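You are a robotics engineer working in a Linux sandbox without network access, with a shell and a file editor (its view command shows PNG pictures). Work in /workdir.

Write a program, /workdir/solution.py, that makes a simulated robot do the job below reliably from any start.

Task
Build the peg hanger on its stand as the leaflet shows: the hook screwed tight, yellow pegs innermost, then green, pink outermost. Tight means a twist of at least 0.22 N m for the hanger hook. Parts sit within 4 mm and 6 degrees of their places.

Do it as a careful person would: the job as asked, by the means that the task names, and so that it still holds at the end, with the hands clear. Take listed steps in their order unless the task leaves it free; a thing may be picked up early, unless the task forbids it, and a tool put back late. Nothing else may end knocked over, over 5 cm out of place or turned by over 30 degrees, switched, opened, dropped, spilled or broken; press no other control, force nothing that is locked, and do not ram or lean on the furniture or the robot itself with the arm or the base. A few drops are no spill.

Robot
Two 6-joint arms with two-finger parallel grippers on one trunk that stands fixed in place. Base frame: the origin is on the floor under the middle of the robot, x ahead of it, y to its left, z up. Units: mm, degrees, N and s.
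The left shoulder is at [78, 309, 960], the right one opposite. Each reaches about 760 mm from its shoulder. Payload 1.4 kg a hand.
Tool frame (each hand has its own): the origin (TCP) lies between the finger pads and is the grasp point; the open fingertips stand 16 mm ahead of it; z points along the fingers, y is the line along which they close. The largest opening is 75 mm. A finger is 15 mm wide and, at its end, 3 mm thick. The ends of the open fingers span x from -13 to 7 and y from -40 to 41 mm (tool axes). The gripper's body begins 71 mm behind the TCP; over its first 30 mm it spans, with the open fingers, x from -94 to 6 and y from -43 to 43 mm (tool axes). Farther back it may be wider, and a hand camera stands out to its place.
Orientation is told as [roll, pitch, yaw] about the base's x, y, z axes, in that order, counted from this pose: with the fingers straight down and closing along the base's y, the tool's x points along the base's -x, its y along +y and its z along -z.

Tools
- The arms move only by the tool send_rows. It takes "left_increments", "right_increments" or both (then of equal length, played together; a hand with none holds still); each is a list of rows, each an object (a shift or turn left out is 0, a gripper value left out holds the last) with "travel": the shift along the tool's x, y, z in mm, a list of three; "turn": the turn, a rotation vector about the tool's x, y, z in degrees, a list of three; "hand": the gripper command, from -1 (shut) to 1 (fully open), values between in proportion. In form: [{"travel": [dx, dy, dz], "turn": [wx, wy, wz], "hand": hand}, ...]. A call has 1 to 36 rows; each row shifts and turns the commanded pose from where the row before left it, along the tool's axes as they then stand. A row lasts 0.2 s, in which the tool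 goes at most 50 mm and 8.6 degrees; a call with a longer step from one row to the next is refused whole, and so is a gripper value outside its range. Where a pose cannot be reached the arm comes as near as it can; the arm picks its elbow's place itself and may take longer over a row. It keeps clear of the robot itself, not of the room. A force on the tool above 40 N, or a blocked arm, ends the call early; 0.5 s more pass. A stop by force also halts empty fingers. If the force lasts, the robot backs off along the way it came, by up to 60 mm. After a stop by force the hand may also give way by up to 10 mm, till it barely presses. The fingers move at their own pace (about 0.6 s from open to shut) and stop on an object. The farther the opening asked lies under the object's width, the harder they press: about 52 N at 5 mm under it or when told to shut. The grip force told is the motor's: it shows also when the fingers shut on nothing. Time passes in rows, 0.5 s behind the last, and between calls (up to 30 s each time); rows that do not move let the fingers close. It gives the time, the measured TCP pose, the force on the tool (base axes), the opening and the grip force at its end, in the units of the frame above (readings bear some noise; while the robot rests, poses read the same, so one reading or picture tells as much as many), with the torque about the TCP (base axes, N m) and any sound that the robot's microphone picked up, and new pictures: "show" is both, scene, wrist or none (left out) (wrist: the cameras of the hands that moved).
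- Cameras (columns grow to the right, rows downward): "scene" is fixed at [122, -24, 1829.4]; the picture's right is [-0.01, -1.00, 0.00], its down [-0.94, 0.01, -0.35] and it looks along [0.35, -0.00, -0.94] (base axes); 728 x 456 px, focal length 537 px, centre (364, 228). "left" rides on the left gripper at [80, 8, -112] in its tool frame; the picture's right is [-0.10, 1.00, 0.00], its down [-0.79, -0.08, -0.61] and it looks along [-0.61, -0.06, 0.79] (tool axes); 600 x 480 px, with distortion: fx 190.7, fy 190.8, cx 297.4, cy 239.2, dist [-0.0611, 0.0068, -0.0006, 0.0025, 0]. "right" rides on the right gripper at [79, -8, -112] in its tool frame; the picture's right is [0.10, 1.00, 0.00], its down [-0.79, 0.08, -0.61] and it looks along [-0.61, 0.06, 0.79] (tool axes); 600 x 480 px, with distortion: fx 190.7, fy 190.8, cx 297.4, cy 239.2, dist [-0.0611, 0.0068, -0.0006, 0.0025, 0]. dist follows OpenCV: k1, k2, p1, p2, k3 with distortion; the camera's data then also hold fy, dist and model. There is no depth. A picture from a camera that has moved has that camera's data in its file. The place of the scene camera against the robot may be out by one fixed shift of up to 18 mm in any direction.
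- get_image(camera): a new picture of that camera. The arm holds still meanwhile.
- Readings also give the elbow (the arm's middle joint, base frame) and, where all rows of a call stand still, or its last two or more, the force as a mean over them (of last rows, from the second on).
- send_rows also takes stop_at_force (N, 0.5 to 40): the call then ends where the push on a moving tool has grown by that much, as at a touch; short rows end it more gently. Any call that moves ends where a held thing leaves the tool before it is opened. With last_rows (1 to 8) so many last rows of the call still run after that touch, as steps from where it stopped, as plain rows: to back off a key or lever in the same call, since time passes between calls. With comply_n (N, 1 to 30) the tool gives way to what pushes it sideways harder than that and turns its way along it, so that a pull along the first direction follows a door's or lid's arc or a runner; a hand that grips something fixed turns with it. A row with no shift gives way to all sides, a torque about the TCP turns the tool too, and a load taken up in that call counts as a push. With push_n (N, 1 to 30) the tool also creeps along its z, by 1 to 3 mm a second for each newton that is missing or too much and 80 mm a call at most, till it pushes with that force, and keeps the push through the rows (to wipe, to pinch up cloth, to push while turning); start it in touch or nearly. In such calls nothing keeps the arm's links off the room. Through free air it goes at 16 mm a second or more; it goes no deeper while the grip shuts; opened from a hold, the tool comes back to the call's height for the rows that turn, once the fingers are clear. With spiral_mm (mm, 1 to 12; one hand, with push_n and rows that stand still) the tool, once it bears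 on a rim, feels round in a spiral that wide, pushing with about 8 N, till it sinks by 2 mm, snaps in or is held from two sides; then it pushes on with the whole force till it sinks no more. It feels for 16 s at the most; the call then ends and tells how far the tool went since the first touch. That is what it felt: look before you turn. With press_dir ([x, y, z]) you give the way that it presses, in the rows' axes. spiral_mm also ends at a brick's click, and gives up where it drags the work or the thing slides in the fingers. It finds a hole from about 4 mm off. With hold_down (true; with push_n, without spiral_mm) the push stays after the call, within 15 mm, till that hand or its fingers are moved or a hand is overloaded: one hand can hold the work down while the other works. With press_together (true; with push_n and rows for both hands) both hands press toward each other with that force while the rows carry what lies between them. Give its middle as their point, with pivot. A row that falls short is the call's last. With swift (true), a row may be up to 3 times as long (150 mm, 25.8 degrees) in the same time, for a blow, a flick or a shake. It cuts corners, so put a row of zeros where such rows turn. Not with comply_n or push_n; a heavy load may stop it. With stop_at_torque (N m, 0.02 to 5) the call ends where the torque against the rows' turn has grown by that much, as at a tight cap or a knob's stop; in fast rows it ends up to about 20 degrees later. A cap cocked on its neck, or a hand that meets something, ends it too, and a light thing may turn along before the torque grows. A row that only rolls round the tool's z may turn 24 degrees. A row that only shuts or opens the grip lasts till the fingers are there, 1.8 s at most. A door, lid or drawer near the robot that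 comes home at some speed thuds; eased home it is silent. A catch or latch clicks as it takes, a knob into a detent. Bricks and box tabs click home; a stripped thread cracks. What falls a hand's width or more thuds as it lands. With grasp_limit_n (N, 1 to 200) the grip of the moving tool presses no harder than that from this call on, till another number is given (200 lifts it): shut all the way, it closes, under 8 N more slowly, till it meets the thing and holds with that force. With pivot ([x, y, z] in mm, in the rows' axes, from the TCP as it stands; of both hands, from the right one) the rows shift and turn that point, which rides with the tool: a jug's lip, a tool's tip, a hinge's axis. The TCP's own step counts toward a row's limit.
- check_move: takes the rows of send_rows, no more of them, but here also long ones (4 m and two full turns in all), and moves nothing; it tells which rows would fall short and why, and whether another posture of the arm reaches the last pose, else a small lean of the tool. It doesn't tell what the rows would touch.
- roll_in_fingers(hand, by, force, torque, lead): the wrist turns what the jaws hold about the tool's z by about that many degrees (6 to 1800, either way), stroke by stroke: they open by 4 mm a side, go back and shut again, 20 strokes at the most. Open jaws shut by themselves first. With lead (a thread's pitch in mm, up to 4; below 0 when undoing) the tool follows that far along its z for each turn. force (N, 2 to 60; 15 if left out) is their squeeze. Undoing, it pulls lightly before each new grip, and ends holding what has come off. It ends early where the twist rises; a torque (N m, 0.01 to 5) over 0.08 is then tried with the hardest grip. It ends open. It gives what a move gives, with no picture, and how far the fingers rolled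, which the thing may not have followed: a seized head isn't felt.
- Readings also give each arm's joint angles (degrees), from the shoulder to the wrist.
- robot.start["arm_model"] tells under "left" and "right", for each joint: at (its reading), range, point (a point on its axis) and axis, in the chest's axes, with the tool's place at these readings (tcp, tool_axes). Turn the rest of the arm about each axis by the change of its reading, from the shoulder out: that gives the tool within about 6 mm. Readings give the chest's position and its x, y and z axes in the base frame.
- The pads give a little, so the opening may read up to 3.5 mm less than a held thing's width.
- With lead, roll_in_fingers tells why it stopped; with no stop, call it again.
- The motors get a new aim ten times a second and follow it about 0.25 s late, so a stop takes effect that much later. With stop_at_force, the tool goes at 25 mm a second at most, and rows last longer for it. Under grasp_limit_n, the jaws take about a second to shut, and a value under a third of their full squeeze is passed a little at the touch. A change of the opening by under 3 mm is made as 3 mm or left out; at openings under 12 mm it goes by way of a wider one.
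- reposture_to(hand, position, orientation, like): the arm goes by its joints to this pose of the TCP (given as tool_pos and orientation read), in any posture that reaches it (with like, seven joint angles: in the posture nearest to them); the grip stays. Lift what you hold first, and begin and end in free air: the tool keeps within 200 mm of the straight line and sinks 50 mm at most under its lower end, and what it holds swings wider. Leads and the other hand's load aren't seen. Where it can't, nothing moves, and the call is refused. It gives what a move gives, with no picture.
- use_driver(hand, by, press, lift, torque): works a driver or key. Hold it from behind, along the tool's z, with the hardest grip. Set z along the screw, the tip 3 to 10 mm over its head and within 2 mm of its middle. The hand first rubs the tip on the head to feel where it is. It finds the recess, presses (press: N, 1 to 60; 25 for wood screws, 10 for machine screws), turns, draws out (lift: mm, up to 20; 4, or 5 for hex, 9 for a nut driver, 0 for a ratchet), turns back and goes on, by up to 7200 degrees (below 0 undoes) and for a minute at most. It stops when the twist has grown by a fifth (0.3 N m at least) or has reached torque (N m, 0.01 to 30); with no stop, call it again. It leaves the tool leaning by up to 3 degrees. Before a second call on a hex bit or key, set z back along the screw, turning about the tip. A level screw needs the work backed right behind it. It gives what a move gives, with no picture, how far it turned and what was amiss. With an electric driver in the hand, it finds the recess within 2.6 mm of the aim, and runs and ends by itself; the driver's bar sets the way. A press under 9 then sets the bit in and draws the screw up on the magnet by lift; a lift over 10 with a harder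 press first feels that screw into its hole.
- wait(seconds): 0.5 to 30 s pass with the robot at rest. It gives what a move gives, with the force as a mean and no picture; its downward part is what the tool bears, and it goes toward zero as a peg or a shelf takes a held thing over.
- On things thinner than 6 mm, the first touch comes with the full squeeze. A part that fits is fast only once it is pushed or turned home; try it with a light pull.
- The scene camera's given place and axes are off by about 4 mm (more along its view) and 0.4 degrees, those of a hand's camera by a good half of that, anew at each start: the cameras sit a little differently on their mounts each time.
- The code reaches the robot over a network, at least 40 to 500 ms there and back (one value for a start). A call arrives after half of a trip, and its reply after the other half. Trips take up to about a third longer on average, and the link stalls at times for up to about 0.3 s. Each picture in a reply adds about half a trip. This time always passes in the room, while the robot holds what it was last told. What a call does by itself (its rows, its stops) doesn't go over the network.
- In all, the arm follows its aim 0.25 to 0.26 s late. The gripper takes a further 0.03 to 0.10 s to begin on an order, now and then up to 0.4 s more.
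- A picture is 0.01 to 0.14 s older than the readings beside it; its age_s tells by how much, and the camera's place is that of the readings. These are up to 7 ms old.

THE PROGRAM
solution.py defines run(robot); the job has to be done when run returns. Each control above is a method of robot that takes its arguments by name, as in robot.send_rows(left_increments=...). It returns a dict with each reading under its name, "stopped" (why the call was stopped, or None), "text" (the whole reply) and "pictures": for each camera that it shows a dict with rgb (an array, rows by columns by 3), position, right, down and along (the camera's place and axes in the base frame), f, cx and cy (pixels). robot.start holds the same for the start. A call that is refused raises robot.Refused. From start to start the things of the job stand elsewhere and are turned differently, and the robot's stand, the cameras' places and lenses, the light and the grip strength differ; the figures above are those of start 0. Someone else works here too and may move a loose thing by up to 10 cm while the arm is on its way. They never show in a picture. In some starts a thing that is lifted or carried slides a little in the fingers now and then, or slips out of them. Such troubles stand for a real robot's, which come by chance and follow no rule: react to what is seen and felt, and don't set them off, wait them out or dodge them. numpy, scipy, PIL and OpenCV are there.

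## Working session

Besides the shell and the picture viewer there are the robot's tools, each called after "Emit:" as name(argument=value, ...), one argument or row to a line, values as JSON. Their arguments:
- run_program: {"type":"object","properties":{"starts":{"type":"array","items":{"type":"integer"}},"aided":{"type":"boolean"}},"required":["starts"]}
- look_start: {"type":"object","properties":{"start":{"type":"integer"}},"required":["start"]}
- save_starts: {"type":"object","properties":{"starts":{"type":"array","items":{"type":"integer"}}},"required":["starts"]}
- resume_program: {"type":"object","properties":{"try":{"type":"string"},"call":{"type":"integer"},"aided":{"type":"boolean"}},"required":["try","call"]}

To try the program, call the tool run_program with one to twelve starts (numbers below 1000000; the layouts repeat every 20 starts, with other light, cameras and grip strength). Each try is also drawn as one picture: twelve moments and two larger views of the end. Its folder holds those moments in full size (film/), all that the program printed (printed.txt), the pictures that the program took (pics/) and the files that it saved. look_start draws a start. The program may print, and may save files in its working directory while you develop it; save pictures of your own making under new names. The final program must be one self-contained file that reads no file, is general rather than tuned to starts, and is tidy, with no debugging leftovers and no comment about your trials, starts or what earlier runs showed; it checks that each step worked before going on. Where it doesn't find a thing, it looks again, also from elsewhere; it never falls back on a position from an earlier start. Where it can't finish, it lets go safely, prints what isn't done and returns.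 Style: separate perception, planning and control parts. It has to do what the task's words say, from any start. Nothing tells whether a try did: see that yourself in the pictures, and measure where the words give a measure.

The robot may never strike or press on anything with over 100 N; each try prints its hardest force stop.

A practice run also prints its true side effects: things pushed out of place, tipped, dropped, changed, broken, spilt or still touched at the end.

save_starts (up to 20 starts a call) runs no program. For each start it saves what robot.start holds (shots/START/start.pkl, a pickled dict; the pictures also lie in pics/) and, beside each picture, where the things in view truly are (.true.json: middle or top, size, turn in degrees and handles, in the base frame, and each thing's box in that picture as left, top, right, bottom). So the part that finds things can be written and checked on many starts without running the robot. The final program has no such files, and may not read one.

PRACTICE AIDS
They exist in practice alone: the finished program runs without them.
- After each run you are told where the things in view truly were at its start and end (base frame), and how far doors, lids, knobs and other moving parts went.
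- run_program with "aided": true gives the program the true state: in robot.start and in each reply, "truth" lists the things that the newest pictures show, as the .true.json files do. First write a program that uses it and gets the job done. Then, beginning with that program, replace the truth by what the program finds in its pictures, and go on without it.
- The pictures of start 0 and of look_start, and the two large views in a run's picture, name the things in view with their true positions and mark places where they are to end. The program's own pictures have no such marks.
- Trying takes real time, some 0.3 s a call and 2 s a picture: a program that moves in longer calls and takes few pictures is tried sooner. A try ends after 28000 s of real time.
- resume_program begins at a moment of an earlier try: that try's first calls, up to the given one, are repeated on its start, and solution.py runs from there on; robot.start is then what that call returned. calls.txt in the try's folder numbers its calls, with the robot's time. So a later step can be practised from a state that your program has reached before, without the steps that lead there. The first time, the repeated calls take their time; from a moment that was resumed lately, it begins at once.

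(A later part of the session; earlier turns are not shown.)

```bash
cd /workdir; cat src/e_planning.py
```

```text
# ======================================================================================
# Planning
# ======================================================================================

FULL_OPENING = 75.0
JOINT_MARGIN = 3.5


@dataclass(eq=False)
class Grasp:
    """The tool's pose in a part's frame, the part's width there, and how good a hold that is.

    The plain grasps are a thinner set for searches over many places.
    """
    tool: np.ndarray
    width: float
    worth: float
    plain: bool = False

    @property
    def opening(self):
        return min(FULL_OPENING, self.width + (20 if self.width > 30 else 13))


def pinches(point, width, worth, bites, yaws, plain=True, tilts=range(-180, 180, 5)):
    """Grasps that close on a point across the part's z; a bite is how far the tips reach past it."""
    return [Grasp(at(*point, yaw + half) @ pose(rot((180 - tilt) * Y)) @ at(1 + 0.15 * (bite - 4), 0, bite - 16),
                  width, worth + 0.06 * bite, plain and tilt % 10 in (0, 4) and bite == bites[0])
            for yaw, half, tilt, bite in itertools.product(yaws, (0, 180), tilts, bites)]


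def dipped(grasp, depth):
    """The grasp moved along the part's z until the fingertips reach so far below its origin."""
    tips = apply(grasp.tool, np.array([(x, 0, z) for x, z, _ in FINGER_TIP[:2]]))
    return Grasp(shifted(grasp.tool, (-depth - tips[:, 2].min()) * Z), grasp.width, grasp.worth, grasp.plain)


def eye_grasps(tilts):
    """Grasps across the hook's eye and on its faces."""
    return pinches((0, 0, HOOK_EYE), 44, 1, (12,), [90], tilts=tilts) + pinches((0, 0, HOOK_EYE - 2), 7.5, 1, (16,), [0], tilts=tilts)


def part_grasps():
    hub = [grasp for yaw in (0, 90) for x in (-14, 0, 14)
           for grasp in pinches(rot(yaw * Z) @ (x, 0, 18), 52, 1 - abs(x) / 30, (10,), [yaw], x == 0)]
    hub += pinches((0, 0, STUD_TOP - 9), 9.4, -1, (8,), range(0, 180, 30))
    hub += pinches((0, 0, STUD_TOP - 4), 9.4, -1.5, (4, 7), range(0, 180, 10), tilts=range(54, 72, 2))
    arm = [grasp for x in (-64, -57, -50, -43) for grasp in pinches((x, 0, -4), 19.7, 1, (7, 4, 11), [0], x == -57)]
    arm += pinches((RINGS[0], 0, -4), 29.8, 0.2, (7, 9), [0])
    arm += pinches((RINGS[0], 0, -4), 29.8, -0.1, (7, 9), (-20, -10, 10, 20), tilts=range(-40, 41, 5))
    hook = eye_grasps(range(-60, 61, 5)) + pinches((0, 0, HOOK_EYE), 44, 0, (3,), [90], tilts=range(-110, 111, 5))
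    hook += [grasp for x in both(18) for grasp in pinches((x, 0, HOOK_EYE + 4), 7.5, -1, (6,), [0], tilts=(60, 64))]
    hook += [grasp for skew in (-30, -15, 15, 30) for grasp in
             pinches((0, 0, HOOK_EYE + 2), 45.3 - abs(skew) / 12, -1 - abs(skew) / 20, (4 + abs(skew) / 3,), [90 + skew], tilts=(60, 64))]
    peg = [dipped(grasp, depth) for yaw in range(0, 180, 15) for depth in (8, 7)
           for grasp in pinches((0, 0, 0), 22.2, depth / 4 - 1, (5,), [yaw], yaw % 30 == 0 and depth == 8, range(-110, 111, 5))]
    return {HUB: hub, ARM: arm, HOOK: hook, PEG: peg}


def round_spans(z, width):
    return [(z * Z, rot(yaw * Z) @ X, width) for yaw in range(0, 180, 15)]


GRASPS, TURNING_GRASPS = part_grasps(), eye_grasps([50])
# Where the fingers can close on a part however it lies: a point, the direction across and the width there.
SPANS = {HUB: [(14 * Z, across, 52) for across in (X, Y)],
         ARM: [((x, 0, -4.6), Y, 19.7 if x < RINGS[0] else 29.8) for x in (-52, *RINGS)]
         + [((x, 0, -4.6), Z, ARM_THICK) for x in (-45, 0, 40)],
         HOOK: round_spans(2.4, 52) + [(HOOK_EYE * Z, X, 44), (HOOK_EYE * Z, Y, 7.5)],
         PEG: round_spans(-1, 22.2) + round_spans(-6, 22.2) + [(-74 * Z, X, 8), (-74 * Z, Y, 11)]}


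def scoops(part, place):
    """Grasps from above for a part that lies anyhow, with the fingertips just clear of what it lies on."""
    floor = max(TABLE, apply(place, part.body.corners)[:, 2].min())
    for (point, across, width), side, tilt in itertools.product(SPANS[part], (-1, 1), range(-48, 49, 12)):
        y = side * place[:3, :3] @ across
        if abs(y[2]) < (0.45 if across is Z else 0.3):
            z = rot(tilt * y) @ unit(y[2] * y - Z)
            tool = pose(np.c_[np.cross(y, z), y, z], apply(place, np.array(point))) @ at(1, 0, -9)
            lift = max(0, floor + 2.5 - TABLE - headroom(tool, width + 20))
            if lift < 7:
                yield Grasp(inverse(place) @ shifted(tool, lift * Z), width, -lift / 10 - 2 * abs(y[2]))


def corners_of(bodies):
    return np.vstack([apply(place, body.corners) for body, place in bodies])


class Obstacles:
    """The table and everything on it, as a cloud of points."""

    def __init__(self, world, bodies=()):
        things = [thing for thing in world.known() if not thing.holder]
        clouds = [apply(world.pose(thing), thing.part.body.cloud) for thing in things]
        clouds += [apply(place, body.corners) for body, place in bodies]
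        self.owners = np.repeat([id(thing) for thing in things] + [0] * len(bodies), [len(cloud) for cloud in clouds])
        self.cloud = np.vstack(clouds)
        self.tree = cKDTree(self.cloud)
        self.slabs = [(thing.part.body, inverse(world.pose(thing))) for thing in things if thing.part in (RACK, LEAFLET)]

    def clearance(self, bodies, horizon=25.0, but=None):
        corners = corners_of(bodies)
        least = min(horizon, corners[:, 2].min() - TABLE, *(body.distance(apply(back, corners)).min() for body, back in self.slabs))
        for body, place in bodies:
            near = np.array(self.tree.query_ball_point(apply(place, body.centre), body.radius + max(least, 0)), int)
            near = near[self.owners[near] != id(but)]
            if len(near):
                least = min(least, body.distance(apply(inverse(place), self.cloud[near])).min())
        return least

    def elbow_room(self, tool, opening, depth, but, least):
        """A score for the space round the gripper there and on its ways in and out."""
        shifts = [0 * Z, 0.6 * way_in(tool)] + [share * way_out(depth, tool) for share in (0.5, 1)]
        bodies = [hand_at(shifted(tool, shift), opening) for shift in shifts]
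        fingers = self.clearance([body for hand in bodies for body in hand[:2]], 5, but)
        if fingers < least:
            return -np.inf
        rest = self.clearance([body for hand in bodies for body in hand[2:]], 15, but)
        return -np.inf if rest < 5 else (fingers - 5) / 3 + (rest - 15) / 15


def hand_at(tool, opening):
    return [(body, tool @ place) for body, place in gripper(opening)]


@functools.cache
def fits(part, grasp):
    """Whether the fingers can shut on the part there, even if a little off, without meeting it elsewhere first."""
    cloud = apply(inverse(grasp.tool), part.body.cloud)
    cloud = np.vstack([cloud + (x, 0, -1.5) for x in both(2.5)])
    gaps = [body.distance(apply(inverse(place), cloud)).min() for body, place in gripper(grasp.width + 2)]
    return min(gaps[:2]) > 0 and min(gaps[2:]) > 3


def way_in(tools):
    """The shift to where an empty hand waits before a grasp and after it: upward and toward the wrist."""
    return 40 * unit(Z - tools[..., :3, 2])


def way_out(depths, tools):
    """The shift that lifts a part straight out of a seat so deep, or off the table."""
    depths = np.asarray(depths, float)[..., None]
    return np.where(depths > 0, (depths + 18) * Z, 1.2 * way_in(tools))


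def ease(limb, tools, depths):
    """A score for working at these tool poses: lower where work has failed before, minus infinity where the arm cannot."""
    scores, tilt = np.full(tools.shape[:-2], -np.inf, np.float32), np.arccos(np.clip(-tools[..., 2, 2], -1, 1)) / RAD
    down = tilt < 85
    low, high = tools[down], tools[down]
    high[:, :3, 3] += way_out(np.broadcast_to(depths, down.shape)[down], low)
    joints = np.array([limb.rough_joints(low), limb.rough_joints(high)])
    room = limb.linkage.room(joints).min(0) - JOINT_MARGIN
    stretch = np.maximum(Linkage.STRAIGHT_ELBOW + 12 - joints[..., 2].min(0), 0)
    comfort = np.minimum(room, 20) / 25 - np.maximum(tilt[down] - 35, 0) / 40 - stretch / 5
    comfort -= 0.3 * sum(np.abs(joints[0] - snag).max(-1) < 8 for snag in limb.snags)
    scores[down] = np.where(room > 0, comfort, -np.inf)
    return scores


def headroom(tools, opening=0.0):
    """How far the gripper stays above the table at these poses."""
    corners = [(x, y, z) for x, z, thick in FINGER_TIP[:2] for y in both(opening / 2 + thick)] + [(102, y, -102) for y in both(25)]
    return (tools[..., 2, :3] @ np.transpose(corners)).min(-1) + tools[..., 2, 3] - TABLE


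def free_turn(limb, tool, centre):
    """How many degrees the arm can swing the tool clockwise round an upright axis."""
    room = limb.linkage.room(limb.rough_joints(np.array([swung(tool, centre, -angle) for angle in range(130)])))
    return int(np.cumprod(room > 2).sum())


def lookout(limb, point, heading, tilt):
    """A tool pose at this point and heading, tilted about as asked, that the arm can take."""
    tilts = sorted(range(0, 75, 5), key=lambda other: abs(other - tilt))
    tools = at(*point, heading) @ np.array([pose(rot((180 - other) * Y)) for other in tilts])
    return tools[np.minimum(limb.linkage.room(limb.rough_joints(tools)), 2 * JOINT_MARGIN).argmax()]


@dataclass
class Station:
    """A pose that a part has or may get: on the table, or in a seat."""
    seat: Seat
    pose: np.ndarray
    thing: Thing = None

    @property
    def depth(self):
        return self.seat.depth if self.seat else 0


@dataclass
class Carry:
    """One pick and place: which hand takes which thing how, and where it brings it."""
    thing: Thing
    limb: Limb
    grasp: Grasp
    goal: Station
    score: float


class Planner:
    LEG_COST, FAIR = 4.5, -3.3

    def __init__(self, world):
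        self.world = world

    def stations(self, seat):
        return [Station(seat, self.world.pose(seat.base) @ local) for local in seat.poses]

    @staticmethod
    def table_stations(part, obstacles, rests, step, turn, most=None):
        """Ways to lay the part on free places of the table."""
        grid = np.stack(np.meshgrid(*map(np.arange, *TABLE_AREA, (40, step)), [TABLE]), -1).reshape(-1, 3)
        stations = []
        for base in (base for rest in rests for base in part.stances(rest, turn)):
            points = apply(base, part.body.core[:25]) + grid[:, None]
            gaps = obstacles.tree.query(points, distance_upper_bound=50)[0].min(1)
            inside = ((points[..., :2] > TABLE_AREA[0] + 20) & (points[..., :2] < TABLE_AREA[1] - 150)).all((1, 2))
            stations += [Station(None, shifted(base, spot)) for spot in grid[(gaps > 40) & inside]]
        return [stations[index] for index in RANDOM.permutation(len(stations))[:most]]

    def resting_place(self, limb, thing):
        """A tool pose that lets a held thing down on the table, far from all else and about as it will lie."""
        obstacles, grip, options = Obstacles(self.world), self.world.grip(thing), []
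        corners = corners_of(gripper(limb.opening) + [(thing.part.body, grip)])
        for x, y, tilt in itertools.product(range(400, 640, 40), range(-480, 481, 40), range(-30, 51, 10)):
            tool = at(x, y, 0, np.arctan2(y - limb.linkage.base[1], x - limb.linkage.base[0]) / RAD) @ pose(rot((180 - tilt) * Y))
            tool[2, 3] = TABLE + 3 - apply(tool, corners)[:, 2].min()
            gap = obstacles.tree.query(apply(tool, corners[::9]), distance_upper_bound=90)[0].min()
            flat = max(rest[2, :3] @ (tool @ grip)[2, :3] for rest in thing.part.rests)
            options.append((ease(limb, tool[None], 0)[0] + min(gap, 90) / 20 + 4 * flat, tool))
        return max(options, key=lambda option: option[0])[1]

    def opening(self, thing, grasp):
        """How far to open the fingers round a thing: wide where it stands free, since a touch may tip it over."""
        tool, obstacles = self.world.pose(thing) @ grasp.tool, Obstacles(self.world)
        needed, ample = (obstacles.elbow_room(tool, grasp.opening + more, 0, thing, 0) for more in (0, 26))
        return grasp.opening if thing.seat or ample <= needed - 0.1 else min(FULL_OPENING, grasp.opening + 16)

    def plan(self, things, seat, stopovers=(), grip=None):
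        """The first carry on the best way to bring one of the things to the seat, or None.

        It tries a single carry, then ways by the stopovers or the table, then ways that turn the thing over.
        """
        part, obstacles, goals = things[0].part, Obstacles(self.world), self.stations(seat)
        plain = [grasp for grasp in GRASPS[part] if grasp.plain]
        best = self.search(obstacles, things, goals, [], [] if grip else GRASPS[part], grip)
        if best is None or best.score < self.FAIR:
            stops = [station for other in stopovers for station in self.stations(other)]
            stops = stops or self.table_stations(part, obstacles, part.rests[:1], 40, 15)
            other = self.search(obstacles, things, goals, stops, plain, grip)
            best = max(filter(None, (best, other)), key=lambda carry: carry.score, default=None)
        if best is None:
            stops = [station for other in stopovers for station in self.stations(other)]
            stops += self.table_stations(part, obstacles, part.rests, 80, 30, 1500)
            lying = part.rests + [self.world.pose(thing) for thing in things if not (thing.seat or thing.holder)]
            best = self.search(obstacles, things, goals, stops, plain + [grasp for place in lying for grasp in scoops(part, place)], grip)
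        return best

    def search(self, obstacles, things, goals, stops, grasps, grip):
        """Finds the best chain of carries; the room for the gripper is checked only along chains that look best."""
        starts = [Station(thing.seat, self.world.pose(thing), thing) for thing in things]
        stations, grasps, part = starts + goals + stops, grasps + [grip] * bool(grip), things[0].part
        tools = np.array([station.pose for station in stations])[:, None] @ np.array([grasp.tool for grasp in grasps])
        depths = np.array([station.depth for station in stations])[:, None]
        holds = list(itertools.product(self.world.limbs.values(), grasps))
        scores = np.hstack([ease(limb, tools, depths) for limb in self.world.limbs.values()])
        gaps = np.array([-3 if grasp is grip else 1.2 for grasp in grasps])
        scores[np.tile(headroom(tools) < gaps, 2)] = -np.inf
        for index, goal in enumerate(goals, len(starts)):
            if goal.seat.screw:
                screwed = swung(tools[index], goal.pose[:3, 3], -goal.seat.screw)
                scores[index] += np.hstack([ease(limb, screwed, goal.depth) for limb in self.world.limbs.values()])
                scores[index, [grasp.worth < 0 for _, grasp in holds]] = -np.inf
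        if grip:
            held = np.array([grasp is grip and limb is things[0].holder for limb, grasp in holds])
            scores[0], scores[:, [grasp is grip for _, grasp in holds] & ~held] = np.where(held, 0, -np.inf), -np.inf
        usable = np.flatnonzero(np.isfinite(scores).sum(0) > 1)
        scores, holds = scores[:, usable], [holds[index] for index in usable]
        worths = np.array([grasp.worth - self.LEG_COST for _, grasp in holds], np.float32)
        best, checked = None, {(0, hold) for hold in range(len(holds)) if grip}
        for trial in range(900 if holds else 0):
            hope, chain = best_chain(scores, worths, len(starts), len(goals), 4 if stops else 1)
            if hope <= (best.score + 0.003 * trial if best else -np.inf):
                break
            for index, hold in set(chain) - checked:
                station, grasp = stations[index], holds[hold][1]
                tool = station.pose @ grasp.tool
                if grasp is not grip and not fits(part, grasp):
                    scores[:, hold] = -np.inf
                    break
                room = obstacles.elbow_room(tool, grasp.opening, station.depth, station.thing,
                                            -3 if grasp is grip and not station.seat else 1.2)
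                scores[index, hold] += room
                if index >= len(starts) + len(goals) and room < -0.5:
                    scores[index] -= 0.1
                checked.add((index, hold))
            score = sum(scores[index, hold] + worths[hold] / 2 for index, hold in chain)
            if score > (best.score if best else -np.inf):
                best = Carry(stations[chain[0][0]].thing, *holds[chain[0][1]], stations[chain[1][0]], score)
        return best

    def route(self, limb, target, opening=None):
        """Joint waypoints from where the arm is to the target that keep clear of everything."""
        held = self.world.held_by(limb)
        other = next(other for other in self.world.limbs.values() if other is not limb)
        obstacles, start = Obstacles(self.world, other.bodies()), limb.joints

        def clearance(joints):
            bodies = limb.bodies(joints, opening)
            load = [(held.part.body, limb.chain(joints)[0] @ self.world.grip(held))] if held else []
            return min(obstacles.clearance(bodies + load), TRUNK.distance(corners_of(bodies[:4] + load)).min())

        ends = [(limb.chain(joints)[0][:3, 3], clearance(joints)) for joints in (start, target)]

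        def shortfall(waypoints, enough):
            worst = 0
            for joints in RANDOM.permutation(spaced(limb.linkage, [start] + waypoints, 10, 5)):
                position = limb.linkage.forward(joints + limb.bend(joints))[:3, 3]
                wanted = min([22] + [gap - 3 + 0.25 * norm(position - end) for end, gap in ends])
                worst = max(worst, wanted - clearance(joints))
                if worst >= enough:
                    break
            return worst

        best, least = None, np.inf
        for waypoints in self.detours(limb, start, target):
            short = shortfall(waypoints, least)
            if short < least:
                best, least = waypoints, short
            if least <= 0:
                break
        return best if least < 12 else None

    @staticmethod
    def detours(limb, start, target):
        """Ways from start to target: straight, then ever higher and nearer to the arm's base, then with sidesteps."""
        linkage = limb.linkage

        def over(joints, rise, back, aside=0):
            tool = shifted(linkage.forward(joints), aside)
            inward = unit((linkage.base - tool[:3, 3]) * (1, 1, 0))
            for more in (0, 30, 60, 100):
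                tip = rot(0.2 * more * np.cross(Z, inward))
                via = linkage.backward(pose(tip @ tool[:3, :3], tool[:3, 3] + rise * Z + (back + more / 3) * inward))
                if linkage.room(via) > 2:
                    break
            return linkage.within(via, 2)

        yield [target]
        for rise, back in ((30, 0), (70, 0), (30, 80), (110, 0), (70, 80), (160, 40), (20, 160), (110, 160)):
            first, last = over(start, rise, back), over(target, rise, back)
            yield from ([first, target], [last, target], [first, last, target])
            if back:
                yield [over(start, rise, 0), first, last, over(target, rise, 0), target]
        for _ in range(80):
            (leave, arrive), rise, back = RANDOM.normal(size=(2, 3)) * (35, 35, 0), RANDOM.uniform(30, 160), RANDOM.uniform(0, 100)
            yield [over(start, 0, 0, leave), over(start, rise, back, leave), over(target, rise, back, arrive),
                   over(target, 15, 0, arrive), target]


def spaced(linkage, waypoints, step, turn):
    """Joint angles along the waypoints, so close that the tool moves about a step or a turn between them."""
    path = []
    for start, end in zip(waypoints, waypoints[1:]):
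        twists = np.array([linkage.jacobian(start + share * (end - start)) @ (end - start) for share in (0, 0.5, 1)])
        count = int(max(norm(twists[:, :3]).max() / step, norm(twists[:, 3:]).max() / turn)) + 1
        path += list(np.linspace(start, end, count + 1)[1:])
    return path


def best_chain(scores, worths, starts, goals, legs):
    """The best score, and its pairs of station and hold, on the way from a start to a goal in so many legs at most.

    The rows of scores are the starts, then the goals, then stops on the way; its columns are the holds.
    """
    value, arrivals, departures = np.full(len(scores), -np.inf, np.float32), [], []
    for _ in range(legs):
        value[:starts], value[starts:starts + goals] = -np.inf, 0
        arriving = scores + value[:, None]
        leaving = scores + (arriving.max(0) + worths)
        value = leaving.max(1)
        arrivals.insert(0, arriving)
        departures.insert(0, leaving)
    station, chain = value[:starts].argmax(), []
    for arriving, leaving in zip(arrivals, departures):
        hold = leaving[station].argmax()
        chain.append((station, hold))
        station = arriving[:, hold].argmax()
        chain.append((station, hold))
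        if station < starts + goals:
            break
    return value[:starts].max(), chain
```

```bash
cd /workdir; cat src/f_control.py
```

```text
# ======================================================================================
# Control
# ======================================================================================

class Setback(Exception):
    """A step did not work; the job looks again and tries anew."""


class Resistance(Setback):
    """A turn has met with the torque at which it was to stop."""


class Ruin(Setback):
    """Something has gone wrong that the job cannot mend."""


class Hand:
    """Drives one soft arm.  Its joints stick, so fine moves carry a small tremor that dies away."""
    STIFFNESS = np.array([80, 80, 80, 10, 10, 10]) * RAD
    FRICTION = np.array([0.25, 0.2, 0.25, 0.42, 0.55, 0.38])
    FRICTION_PER_LOAD = np.array([0, 0.09, 0.06, 0.25, 0.2, 0])
    TREMOR_SIGNS = np.array([1, 1, -1, -1, -1, 1])

    def __init__(self, robot, world, side):
        self.robot, self.world, self.side = robot, world, side
        self.limb = world.limbs[side]
        self.linkage = self.limb.linkage
        self.aim, self.target = told_pose(robot.start, side), self.limb.joints
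        self.reply, self.refuge, self.misses, self.adrift = robot.start, None, np.zeros((0, 6)), True

    def take(self, reply):
        """Notes the readings.  A stop is a setback, unless the arm was only held up when it had arrived."""
        self.reply = reply
        NOTE(self, reply)
        for side, limb in self.world.limbs.items():
            limb.note(limb.linkage.backward(told_pose(reply, side)))
            limb.opening = reply[side + "_gripper_width"]
        if reply["stopped"]:
            self.aim, self.adrift = told_pose(reply, self.side), True
            if "blocked" not in reply["stopped"] or np.abs(self.limb.joints - self.target).max() > 1.5:
                self.target = self.limb.joints
                raise (Resistance if "torque grew" in reply["stopped"] else Setback)(reply["stopped"])
        if "out of reach" in reply["text"]:
            self.anchor()
            raise Setback("the arm fell short")

    def anchor(self):
        """Makes the robot's commanded pose known: the rows only add to it, and a stop sets it adrift.

        Close to its own body the robot may refuse this; it is then done before the next sweep.
        """
        self.aim, self.target, self.adrift = told_pose(self.reply, self.side), self.limb.joints, False
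        try:
            self.take(self.robot.reposture_to(hand=self.side, position=self.reply[self.side + "_tool_pos"],
                                              orientation=self.reply[self.side + "_orientation"],
                                              like=self.reply[self.side + "_joint angles"]))
        except self.robot.Refused:
            self.adrift = True

    def send(self, path, opening=None, **options):
        """Commands these joint angles, one after the other."""
        rows = []
        for joints in path:
            limits = self.linkage.limits
            goal = self.linkage.forward(np.clip(joints, limits[:, 0] + (1, 1, -3, 1, 1, 1), limits[:, 1] - 1))
            goal = shifted(goal, self.trim(goal[:3, 3]))
            start, twist = self.aim, between(self.aim, goal)
            count = int(max(norm(twist[:3]) / 48, norm(twist[3:]) / 8.3)) + 1
            for share in np.arange(1, count + 1) / count:
                ahead = nudge(start, share * twist)
                step = between(np.eye(4), inverse(self.aim) @ ahead)
                rows.append({"travel": step[:3].tolist(), "turn": step[3:].tolist()})
                self.aim = ahead
        if opening is not None:
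            rows[0]["hand"] = 2 * opening / FULL_OPENING - 1
        for first in range(0, len(rows), 36):
            self.take(self.robot.send_rows(**{self.side + "_increments": rows[first:first + 36]}, **options))
            if self.reply["stopped"]:
                break

    def trembling(self, path, calming=10, strength=1.6):
        """The path with a tremor on it, which fades while the arm stays at its end."""
        sizes = np.r_[np.full(len(path), strength), np.linspace(strength, 0.55, calming), 0]
        path = list(path) + [path[-1]] * (calming + 1)
        tremor = self.TREMOR_SIGNS * (self.FRICTION + self.FRICTION_PER_LOAD * np.abs(self.limb.gravity(self.target)))
        return [joints + tremor * size * (-1) ** row for row, (joints, size) in enumerate(zip(path, sizes))]

    def tool(self):
        return self.limb.tool()[0]

    def sweep(self, waypoints, opening=None):
        """A quick move through free air that ends slowly."""
        if self.adrift:
            self.anchor()
        path = spaced(self.linkage, [self.target] + waypoints, 30, 7)
        quick, slow = path[:-1], spaced(self.linkage, ([self.target] + path)[-2:], 6, 2)
        self.target = waypoints[-1]
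        self.send(quick + self.trembling(slow, 7), opening)
        miss = self.correct()
        if norm(miss[:3]) > 15 or norm(miss[3:]) > 3:
            self.misses, self.adrift = self.misses[1:], True
            raise Setback("the arm did not get there")

    def correct(self):
        """At rest in free air: gives the twist that is missing to the target, and allows for it from now on."""
        tool = self.linkage.forward(self.limb.joints)
        miss, trim = between(tool, self.linkage.forward(self.target)), self.trim(tool[:3, 3])
        LOG("  miss", self.side, miss, trim, self.target)
        self.misses = np.vstack([np.r_[tool[:3, 3], np.clip(miss[:3] + trim, -8, 8)], self.misses])
        return miss

    def trim(self, position):
        """The shift of the command that makes up for the misses noted lately near this position."""
        weights = 0.75 ** np.arange(len(self.misses)) * np.exp(-0.5 * (norm(self.misses[:, :3] - position) / 70) ** 2)
        return weights @ self.misses[:, 3:] / (weights.sum() + 0.9)

    def line(self, goal, step, wobble):
        start = self.limb.chain(self.target)[0]
        twist = between(start, goal)
        count = int(1.3 * max(norm(twist[:3]), 2 * norm(twist[3:])) / step) + 1
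        tools = [shifted(nudge(start, twist * np.sin(row / count * np.pi / 2)), wobble * np.sqrt(row / count) * rot(50 * row * Z) @ X)
                 for row in range(1, count)]
        return [self.limb.joints_for(tool) for tool in tools + [goal]]

    def glide(self, goal, step=4.0, force=0.0, calming=10, wobble=0.0):
        """A straight move that ends slowly; it may spiral round its line and may end pressing down with a force."""
        path = self.line(goal, step, wobble)
        if self.linkage.room(path[-1]) < min(-1, self.linkage.room(self.target) - 1):
            raise Setback("the arm does not reach that far")
        self.target = path[-1]
        self.send(self.trembling(path + [self.pressing(self.target, force)] * bool(force), calming))

    def turn(self, centre, angle, force, stop_at_torque=None):
        """Swings the tool round an upright axis while it presses down; with no torque to stop at, it trembles."""
        start, count = self.limb.chain(self.target)[0], int(abs(angle) / 3) + 1
        path = [self.limb.joints_for(swung(start, centre, angle * (row + 1) / count)) for row in range(count)]
        self.target, path = path[-1], [self.pressing(joints, force) for joints in path]
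        if stop_at_torque:
            self.send(path, stop_at_torque=stop_at_torque)
        else:
            self.send(self.trembling(path, 7))

    def pressing(self, joints, force):
        """The command, a little past these angles, at which the tool bears down with this force."""
        return joints - self.linkage.jacobian(joints)[2] * force / RAD / 1000 / self.STIFFNESS

    def settle(self, goal, across, upright, point=None, tries=3):
        """Brings the tool, or a point that it carries, to rest at the goal in free air."""
        point = goal[:3, 3] if point is None else point
        for _ in range(tries):
            self.glide(goal, 8)
            miss = carried(point - goal[:3, 3]) @ self.correct()
            if norm(miss[:2]) < across and abs(miss[2]) < upright:
                return

    def withdraw(self):
        """Goes straight back to where the hand was last in free air."""
        self.glide(self.limb.chain(self.linkage.within(self.refuge, 1))[0], 7, calming=3)
        self.refuge = None

    def relax(self):
        """Takes all load off the arm where it stands."""
        self.target = self.limb.joints
        self.send(self.trembling([self.target], 4, 0.9))

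    def fingers(self, opening):
        self.send([self.target] * 5, opening)

    def grasp(self, width):
        """Shuts the fingers and tells whether they hold something so wide."""
        self.fingers(0)
        LOG("shut", self.limb.opening, width)
        return -4 < self.limb.opening - width < 2.5

    def view(self):
        return self.world.view(self.side, self.robot.get_image(camera=self.side)["pictures"][self.side])


def LOG(*arguments):
    pass


def NOTE(*arguments):
    pass
```

```bash
cd /workdir; sed -n 1,330p src/g_job.py
```

```text
# ======================================================================================
# The job
# ======================================================================================

PARKED = np.array([-55.0, 5, 95, 80, 90, 0])
QUARTERS, ALL_ROUND = range(0, 360, 90), range(0, 360, 15)
# Where a hand goes to look, told for the left one: x, y, z, heading and tilt.
FIRST_LOOKOUTS = ((370, 250, 960, 0, 35), (450, 330, 930, -50, 30), (400, 110, 910, -15, 40))
MORE_LOOKOUTS = ((560, 300, 930, -10, 40), (520, 170, 1000, -20, 15), (430, 30, 1000, -45, 10), (430, 420, 930, 25, 30))
# The same, from the foot of the stand.
HANGER_LOOKOUTS = ((-110, 40, 200, -10, 35), (-10, 130, 200, -65, 35))
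# The torque read includes the joints' friction, so the hook is pulled well past the 0.22 N m that make it tight.
SNUG, TIGHT, AMPLY_TIGHT = 0.2, 0.35, 0.48
# How far the hub can turn either way on its tenon.
HUB_PLAY = 2.25
# A peg so far from the middle of a ring cannot be in it.
BESIDE_RING = 13.0


def peg_seat(base, x, y, z):
    return Seat(base, [at(x, y, z + PEG_HEAD, yaw) for yaw in ALL_ROUND], PEG_LENGTH - PEG_HEAD, -PEG_LENGTH * Z, doubt=8)


@contextlib.contextmanager
def noting_snags(carry, place):
    """Notes the arm's posture with the thing at this place, and drops the note if the work there goes well."""
    carry.limb.snags.append(carry.limb.rough_joints(place @ carry.grasp.tool))
    yield
    carry.limb.snags.pop()


@dataclass
class Step:
    """One step of the job: how to tell that it is done, how to work on it, and how many goes it may take."""
    name: str
    done: callable
    work: callable
    goes: int


class Job:
    def __init__(self, robot):
        self.robot, self.world = robot, World(robot.start)
        self.planner = Planner(self.world)
        self.hands = {side: Hand(robot, self.world, side) for side in self.world.limbs}
        new = self.world.new
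        self.leaflet, self.rack, self.stand = new(LEAFLET, "white"), new(RACK, "wood"), new(STAND, "wood", loose=False)
        self.hub, self.hook, self.rails = new(HUB, "white"), new(HOOK, "white"), new(RAILS, "wood")
        self.arms = [new(ARM, "blue") for _ in range(4)]
        self.pegs = {colour: [new(PEG, colour) for _ in range(4)] for colour in PEG_COLOURS}
        self.holes = [peg_seat(self.rack, x, y, RACK_TOP) for x, y in RACK_HOLES]
        self.tenon = Seat(self.stand, [at(z=POST_TOP, yaw=yaw) for yaw in QUARTERS], TENON_TOP - POST_TOP, np.zeros(3))
        self.sockets = [Seat(self.hub, [at(yaw=yaw) @ at(SOCKET - TONGUE, 0, HUB_TOP + ARM_THICK)],
                             -TONGUE_END - ARM_THICK, np.array([TONGUE, 0, TONGUE_END])) for yaw in QUARTERS]
        self.stud = Seat(self.hub, [at(z=STUD_TOP - 1.5, yaw=yaw) for yaw in ALL_ROUND], 1.5, np.zeros(3), screw=70)
        self.rings = {colour: [peg_seat(arm, x, 0, 0) for arm in self.arms] for colour, x in zip(PEG_COLOURS, RINGS)}
        self.surveyed = self.inspected = self.tight = False
        self.screwed, self.dragged, self.square = 0.0, [], None
        self.latest, self.fumbles, self.absences = None, 0, 0

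    # ---- The leaflet's steps

    def steps(self):
        def mounting(name, things, seats, spare=()):
            locked = not spare and self.screwed > 150
            return Step(name, lambda: locked or all(map(self.world.filled, seats)), lambda: self.mount(things, seats, spare),
                        10 + 5 * len(seats))

        yield Step("find the parts", lambda: self.surveyed, self.survey, 4)
        yield mounting("put the hub on the stand", [self.hub], [self.tenon])
        yield mounting("put the arms into the hub", self.arms, self.sockets)
        yield Step("check the arms", lambda: self.inspected or self.hook.holder or self.screwed, self.inspect, 8)
        yield mounting("put the hook on the hub", [self.hook], [self.stud])
        yield Step("screw the hook tight", lambda: self.tight, self.tighten, 10)
        for colour, pegs in self.pegs.items():
            yield mounting(f"hang the {colour} pegs", pegs, self.rings[colour], self.holes)
        yield Step("check the hanger", lambda: self.inspected, self.inspect, 8)

    def open_steps(self):
        return [step for step in self.steps() if not step.done()]

    def build(self):
        """Works on the first open step, and after a setback gets clear and goes on, until all is done or one will not go."""
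        goes, trouble = collections.Counter(), None
        for step in iter(lambda: next(iter(self.open_steps()), None), None):
            goes[step.name] += 1
            if goes[step.name] > step.goes or isinstance(trouble, Ruin):
                print(f"Cannot {step.name}: {trouble or 'it does not come right'}.")
                break
            DUMP(f"{step.name.replace(' ', '_')}_{goes[step.name]}")
            trouble = self.attempt(step.work)
        for _ in range(4):
            if not self.attempt(self.finish):
                break
        for step in self.open_steps():
            print("Not done:", step.name)

    def attempt(self, work):
        """Does some work and gives the setback that it met, if any; a refused call or a failed sum counts as one."""
        try:
            self.recover()
            work()
        except Exception as setback:
            LOG("SETBACK", setback)
            return setback

    def finish(self):
        for thing in self.things_held():
            self.lay_aside(self.hands[thing.holder.side], thing)
        for hand in self.hands.values():
            self.park(hand)

    def next_seat(self, seats, things):
        """The seat to fill next: opposite a filled one, to keep the hanger level, or else the farthest."""
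        world = self.world
        supply = np.mean([world.pose(thing)[:3, 3] for thing in things if thing.place is not None], axis=0)

        def urgency(seat):
            spot = apply(world.pose(seat.base), seat.poses[0][:3, 3])
            opposite = seats[(seats.index(seat) + 2) % len(seats)]
            return world.occupant(seat) is not None, world.filled(opposite), spot[0] + 0.3 * norm(spot - supply)

        return max((seat for seat in seats if not world.filled(seat)), key=urgency)

    def mount(self, things, seats, spare):
        """Carries one of the things to the next seat or, where no single grasp will do, a stage nearer to it."""
        world = self.world
        carry, held = None, next((thing for thing in self.things_held()), None)
        if not held:
            self.find(things)
            if all(map(world.filled, seats)):
                return
        seat = self.next_seat(seats, things)
        if not held and world.occupant(seat) and not self.inspected:
            return self.inspect()
        if not held:
            free = [world.occupant(seat)] if world.occupant(seat) else [thing for thing in things if thing.seat not in seats]
            carry = self.plan(free, seat, spare)
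            with noting_snags(carry, world.pose(carry.thing)):
                self.pick(carry)
            held = carry.thing
        if not carry or not self.still_possible(carry):
            carry = self.plan([held], seat, spare, Grasp(inverse(world.grip(held)), held.holder.opening + 1, 1.3))
        with noting_snags(carry, carry.goal.pose):
            self.place(carry)

    def things_held(self):
        return [thing for thing in self.world.things if thing.holder]

    def plan(self, things, seat, stopovers, grip=None):
        carry = self.planner.plan(things, seat, [other for other in stopovers if not self.world.occupant(other)], grip)
        if carry is None:
            if not grip:
                self.seek_anew(things)
            raise Setback(f"no way to bring the {things[0]} to its place")
        LOG("PLAN", carry.thing, carry.limb.side, carry.score, carry.grasp.width, self.world.pose(carry.thing)[:3, 3], carry.goal.pose[:3, 3], carry.goal.seat is seat, (carry.goal.pose @ carry.grasp.tool)[:3, 2])
        return carry

    def still_possible(self, carry):
        """Whether the thing sits in the fingers about as planned."""
        grip = self.world.grip(carry.thing)
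        slip = between(carry.grasp.tool, inverse(grip))
        LOG("grip", slip)
        return norm(slip[:3]) < 4 and norm(slip[3:]) < 5 and np.isfinite(
            ease(carry.limb, (carry.goal.pose @ inverse(grip))[None], carry.goal.depth)[0])

    def recover(self):
        """Gets both hands into free air; a thing that has given trouble time and again is laid aside."""
        for hand in self.hands.values():
            held = self.world.held_by(hand.limb)
            if held and hand.limb.opening < 3:
                self.world.forget(held)
            elif held and held.part is PEG and hand.refuge is not None:
                self.leave_threaded(held)
            held = self.world.held_by(hand.limb)
            if hand.refuge is not None:
                if not held:
                    hand.fingers(min(FULL_OPENING, max(hand.limb.opening + 10, 30)))
                hand.withdraw()
            self.fumbles += bool(held)
            if held and self.fumbles > 2:
                self.lay_aside(hand, held)

    def leave_threaded(self, peg):
        """Gives a held peg up to a ring or hole that it is deep in: drawn back, its handles would catch under the rim."""
        world = self.world
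        for seat in self.holes + sum(self.rings.values(), []):
            if seat.base.place is not None and not world.occupant(seat):
                miss, place = world.misfit(peg, seat)[0], world.pose(peg)
                if norm(miss[:2]) < BESIDE_RING and -10 < miss[2] < 22:
                    world.put(peg, at(*place[:3, 3] - miss, yaw_of(place)), spread(1.5, 3), world.locate(seat.base))
                    peg.seat, self.inspected = seat, False
                    return

    # ---- The hook

    def tighten(self):
        """Screws the hook down by quarter turns, with a new grip for each."""
        world, hand = self.world, self.hands["left"]
        for stroke in range(32):
            hook = world.pose(self.hook)
            upright = at(*hook[:3, 3], yaw_of(hook))
            grasp = max(TURNING_GRASPS, key=lambda grasp: free_turn(hand.limb, upright @ grasp.tool, hook[:3, 3]))
            tool = upright @ grasp.tool
            refuge = shifted(tool, 1.4 * way_in(tool))
            if not stroke:
                self.go(hand, refuge, FULL_OPENING)
                self.look_at_hanger(hand, self.hook)
            hand.refuge = hand.limb.joints_for(refuge)
            hand.glide(tool, 12 if stroke else 8, calming=7)
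            hand.correct()
            for attempt in range(3):
                seen = self.look_at_hanger(hand, self.hook)[self.hook]
                tool = pose(upright[:3, :3], world.pose(self.hook)[:3, 3]) @ grasp.tool
                LOG("hook", self.screwed, (inverse(world.pose(self.hub)) @ world.pose(self.hook))[:3, 3], between(hand.tool(), tool), yaw_of(world.pose(self.hub)))
                if norm(between(hand.tool(), tool)[:3]) < 2.2 + 0.5 * attempt:
                    break
                hand.settle(tool, 1.5, 2, tries=2)
            if not hand.grasp(grasp.width):
                if seen is False and self.screwed < 360:
                    self.screwed = 0.0
                    self.lose(self.hook, "has come off the hub")
                raise Setback("the hook was missed by the fingers")
            self.stroke(hand, grasp)
            hand.relax()
            hand.fingers(FULL_OPENING)
            if self.tight:
                return self.retire(hand, self.hook)
        raise Setback("the hook does not come tight")

    def stroke(self, hand, grasp):
        """Turns the hook as far as the arm can swing, or until it is tight; it drags the hub to the end of its play."""
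        world, before = self.world, hand.tool()
        self.dragged.append(world.pose(self.hub))
        centre = world.pose(self.hook)[:3, 3]
        height = apply(inverse(world.pose(self.hub)), centre)[2]
        try:
            hand.turn(centre, -np.clip(free_turn(hand.limb, before, centre) - 12, 2, 95), 2.5, SNUG)
        except Resistance:
            hub = world.pose(self.hub)
            self.square = hub @ at(yaw=HUB_PLAY + np.median([yaw_of(inverse(hub) @ other) for other in self.dragged]))
            self.tight = self.pull_tight(hand, centre)
        finally:
            angle = -between(before, hand.tool())[5]
            self.screwed += angle
            hub = world.locate(self.hub)
            local = at(z=max(HOOK_HOME, height - THREAD_PITCH * angle / 360),
                       yaw=yaw_of(inverse(hub[0]) @ hand.tool() @ inverse(grasp.tool)))
            world.put(self.hook, hub[0] @ local, (0.5, 0.5, 0.7, 0.7, 0.7, 3), hub)
            self.hook.seat = self.stud
            LOG("stroke", angle, hand.reply[hand.side + "_torque"], hand.reply[hand.side + "_ft_force"])

    def pull_tight(self, hand, centre):
        """Turns on by small steps while the torque rises; False if it does not, or the arm can go no farther."""
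        torques = []
        while len(torques) < 14 and free_turn(hand.limb, hand.tool(), centre) > 3:
            hand.turn(centre, -2, 0)
            torques.append(hand.reply[hand.side + "_torque"][2])
            LOG("pull", torques[-1], hand.limb.opening)
            if min(torques[-2:]) > TIGHT and (torques[-1] > AMPLY_TIGHT or sum(np.greater(torques, TIGHT)) > 4):
                return True
        return False

    # ---- Looking

    def search(self, view, fallen=False):
        """Hunts a picture for all things whose place is unknown: where they belong or, if asked, lying anyhow."""
        world = self.world
        for thing in (self.leaflet, self.rack, self.stand):
            world.discover(view, [thing], thing.part.rests)
        for thing in (self.hub, self.hook):
            world.discover(view, [thing], [at()])
        if self.surveyed:
            world.discover(view, self.arms, [at(z=ARM_THICK)], support=self.rails)
            for things, seat in [([self.hub], self.tenon), *((self.arms, socket) for socket in self.sockets), ([self.hook], self.stud)]:
                world.expect(view, things, seat)
        else:
            world.discover(view, self.arms, [at(z=RAIL_TOP + ARM_THICK)])
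        world.read_holes(view, self.holes + (sum(self.rings.values(), []) if self.tight else []), self.pegs)
        for things in ([self.hub], self.arms, [self.hook], *self.pegs.values()) if fallen else ():
            for support in [None] + [self.rack] * (self.rack.place is not None):
                world.discover(view, things, things[0].part.rests, PROPPED, support)

    def scene(self):
        return self.world.view("scene", self.robot.get_image(camera="scene")["pictures"]["scene"])

    def overview(self):
        for hand in self.hands.values():
            self.park(hand)
        return self.scene()

    def visits(self, lookouts, origin=(0, 0, 0)):
        """Brings each hand in turn to each of these places."""
        for side, sign in (("right", -1), ("left", 1)):
            hand = self.hands[side]
            for x, y, z, heading, tilt in lookouts:
                self.go(hand, lookout(hand.limb, np.add(origin, (x, sign * y, z)), sign * heading, tilt), FULL_OPENING)
                yield hand

    def tour(self, lookouts):
        """Hand pictures from these places; known things are measured in them, or forgotten if they are not there."""
        world = self.world
        for hand in self.visits(lookouts):
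            view = hand.view()
            for thing in sorted(world.known(self.rails), key=lambda thing: (thing is not self.stand, thing.part is PEG)):
                if thing.place is not None and norm(world.pose(thing)[:3, 3] - view.told[:3, 3]) < 480 + thing.part.body.radius:
                    if world.measure(view, thing, None if thing.seat in self.holes else KNOCK) is False:
                        if thing.loose and not thing.seat:
                            world.forget(thing)
            yield view

    def survey(self):
        world = self.world
        self.search(self.scene())
        for hand in self.hands.values():
            hand.sweep([PARKED])
        self.search(self.scene())
        for view in self.tour(FIRST_LOOKOUTS):
            world.calibrate(view)
            self.search(view)
        self.find([self.stand, self.rack, self.hub, self.hook, *self.arms, *itertools.chain(*self.pegs.values())])
        self.study_stand(self.hands["left"])
        middle = np.mean([world.pose(arm)[:3, 3] for arm in self.arms], axis=0)
        world.put(self.rails, at(*middle[:2], TABLE, yaw_of(world.pose(self.arms[0]))), RESTING, world.locate(self.arms[0]))
        self.surveyed = True

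    def study_stand(self, hand):
        for index, heading in enumerate((-20, -55)):
```

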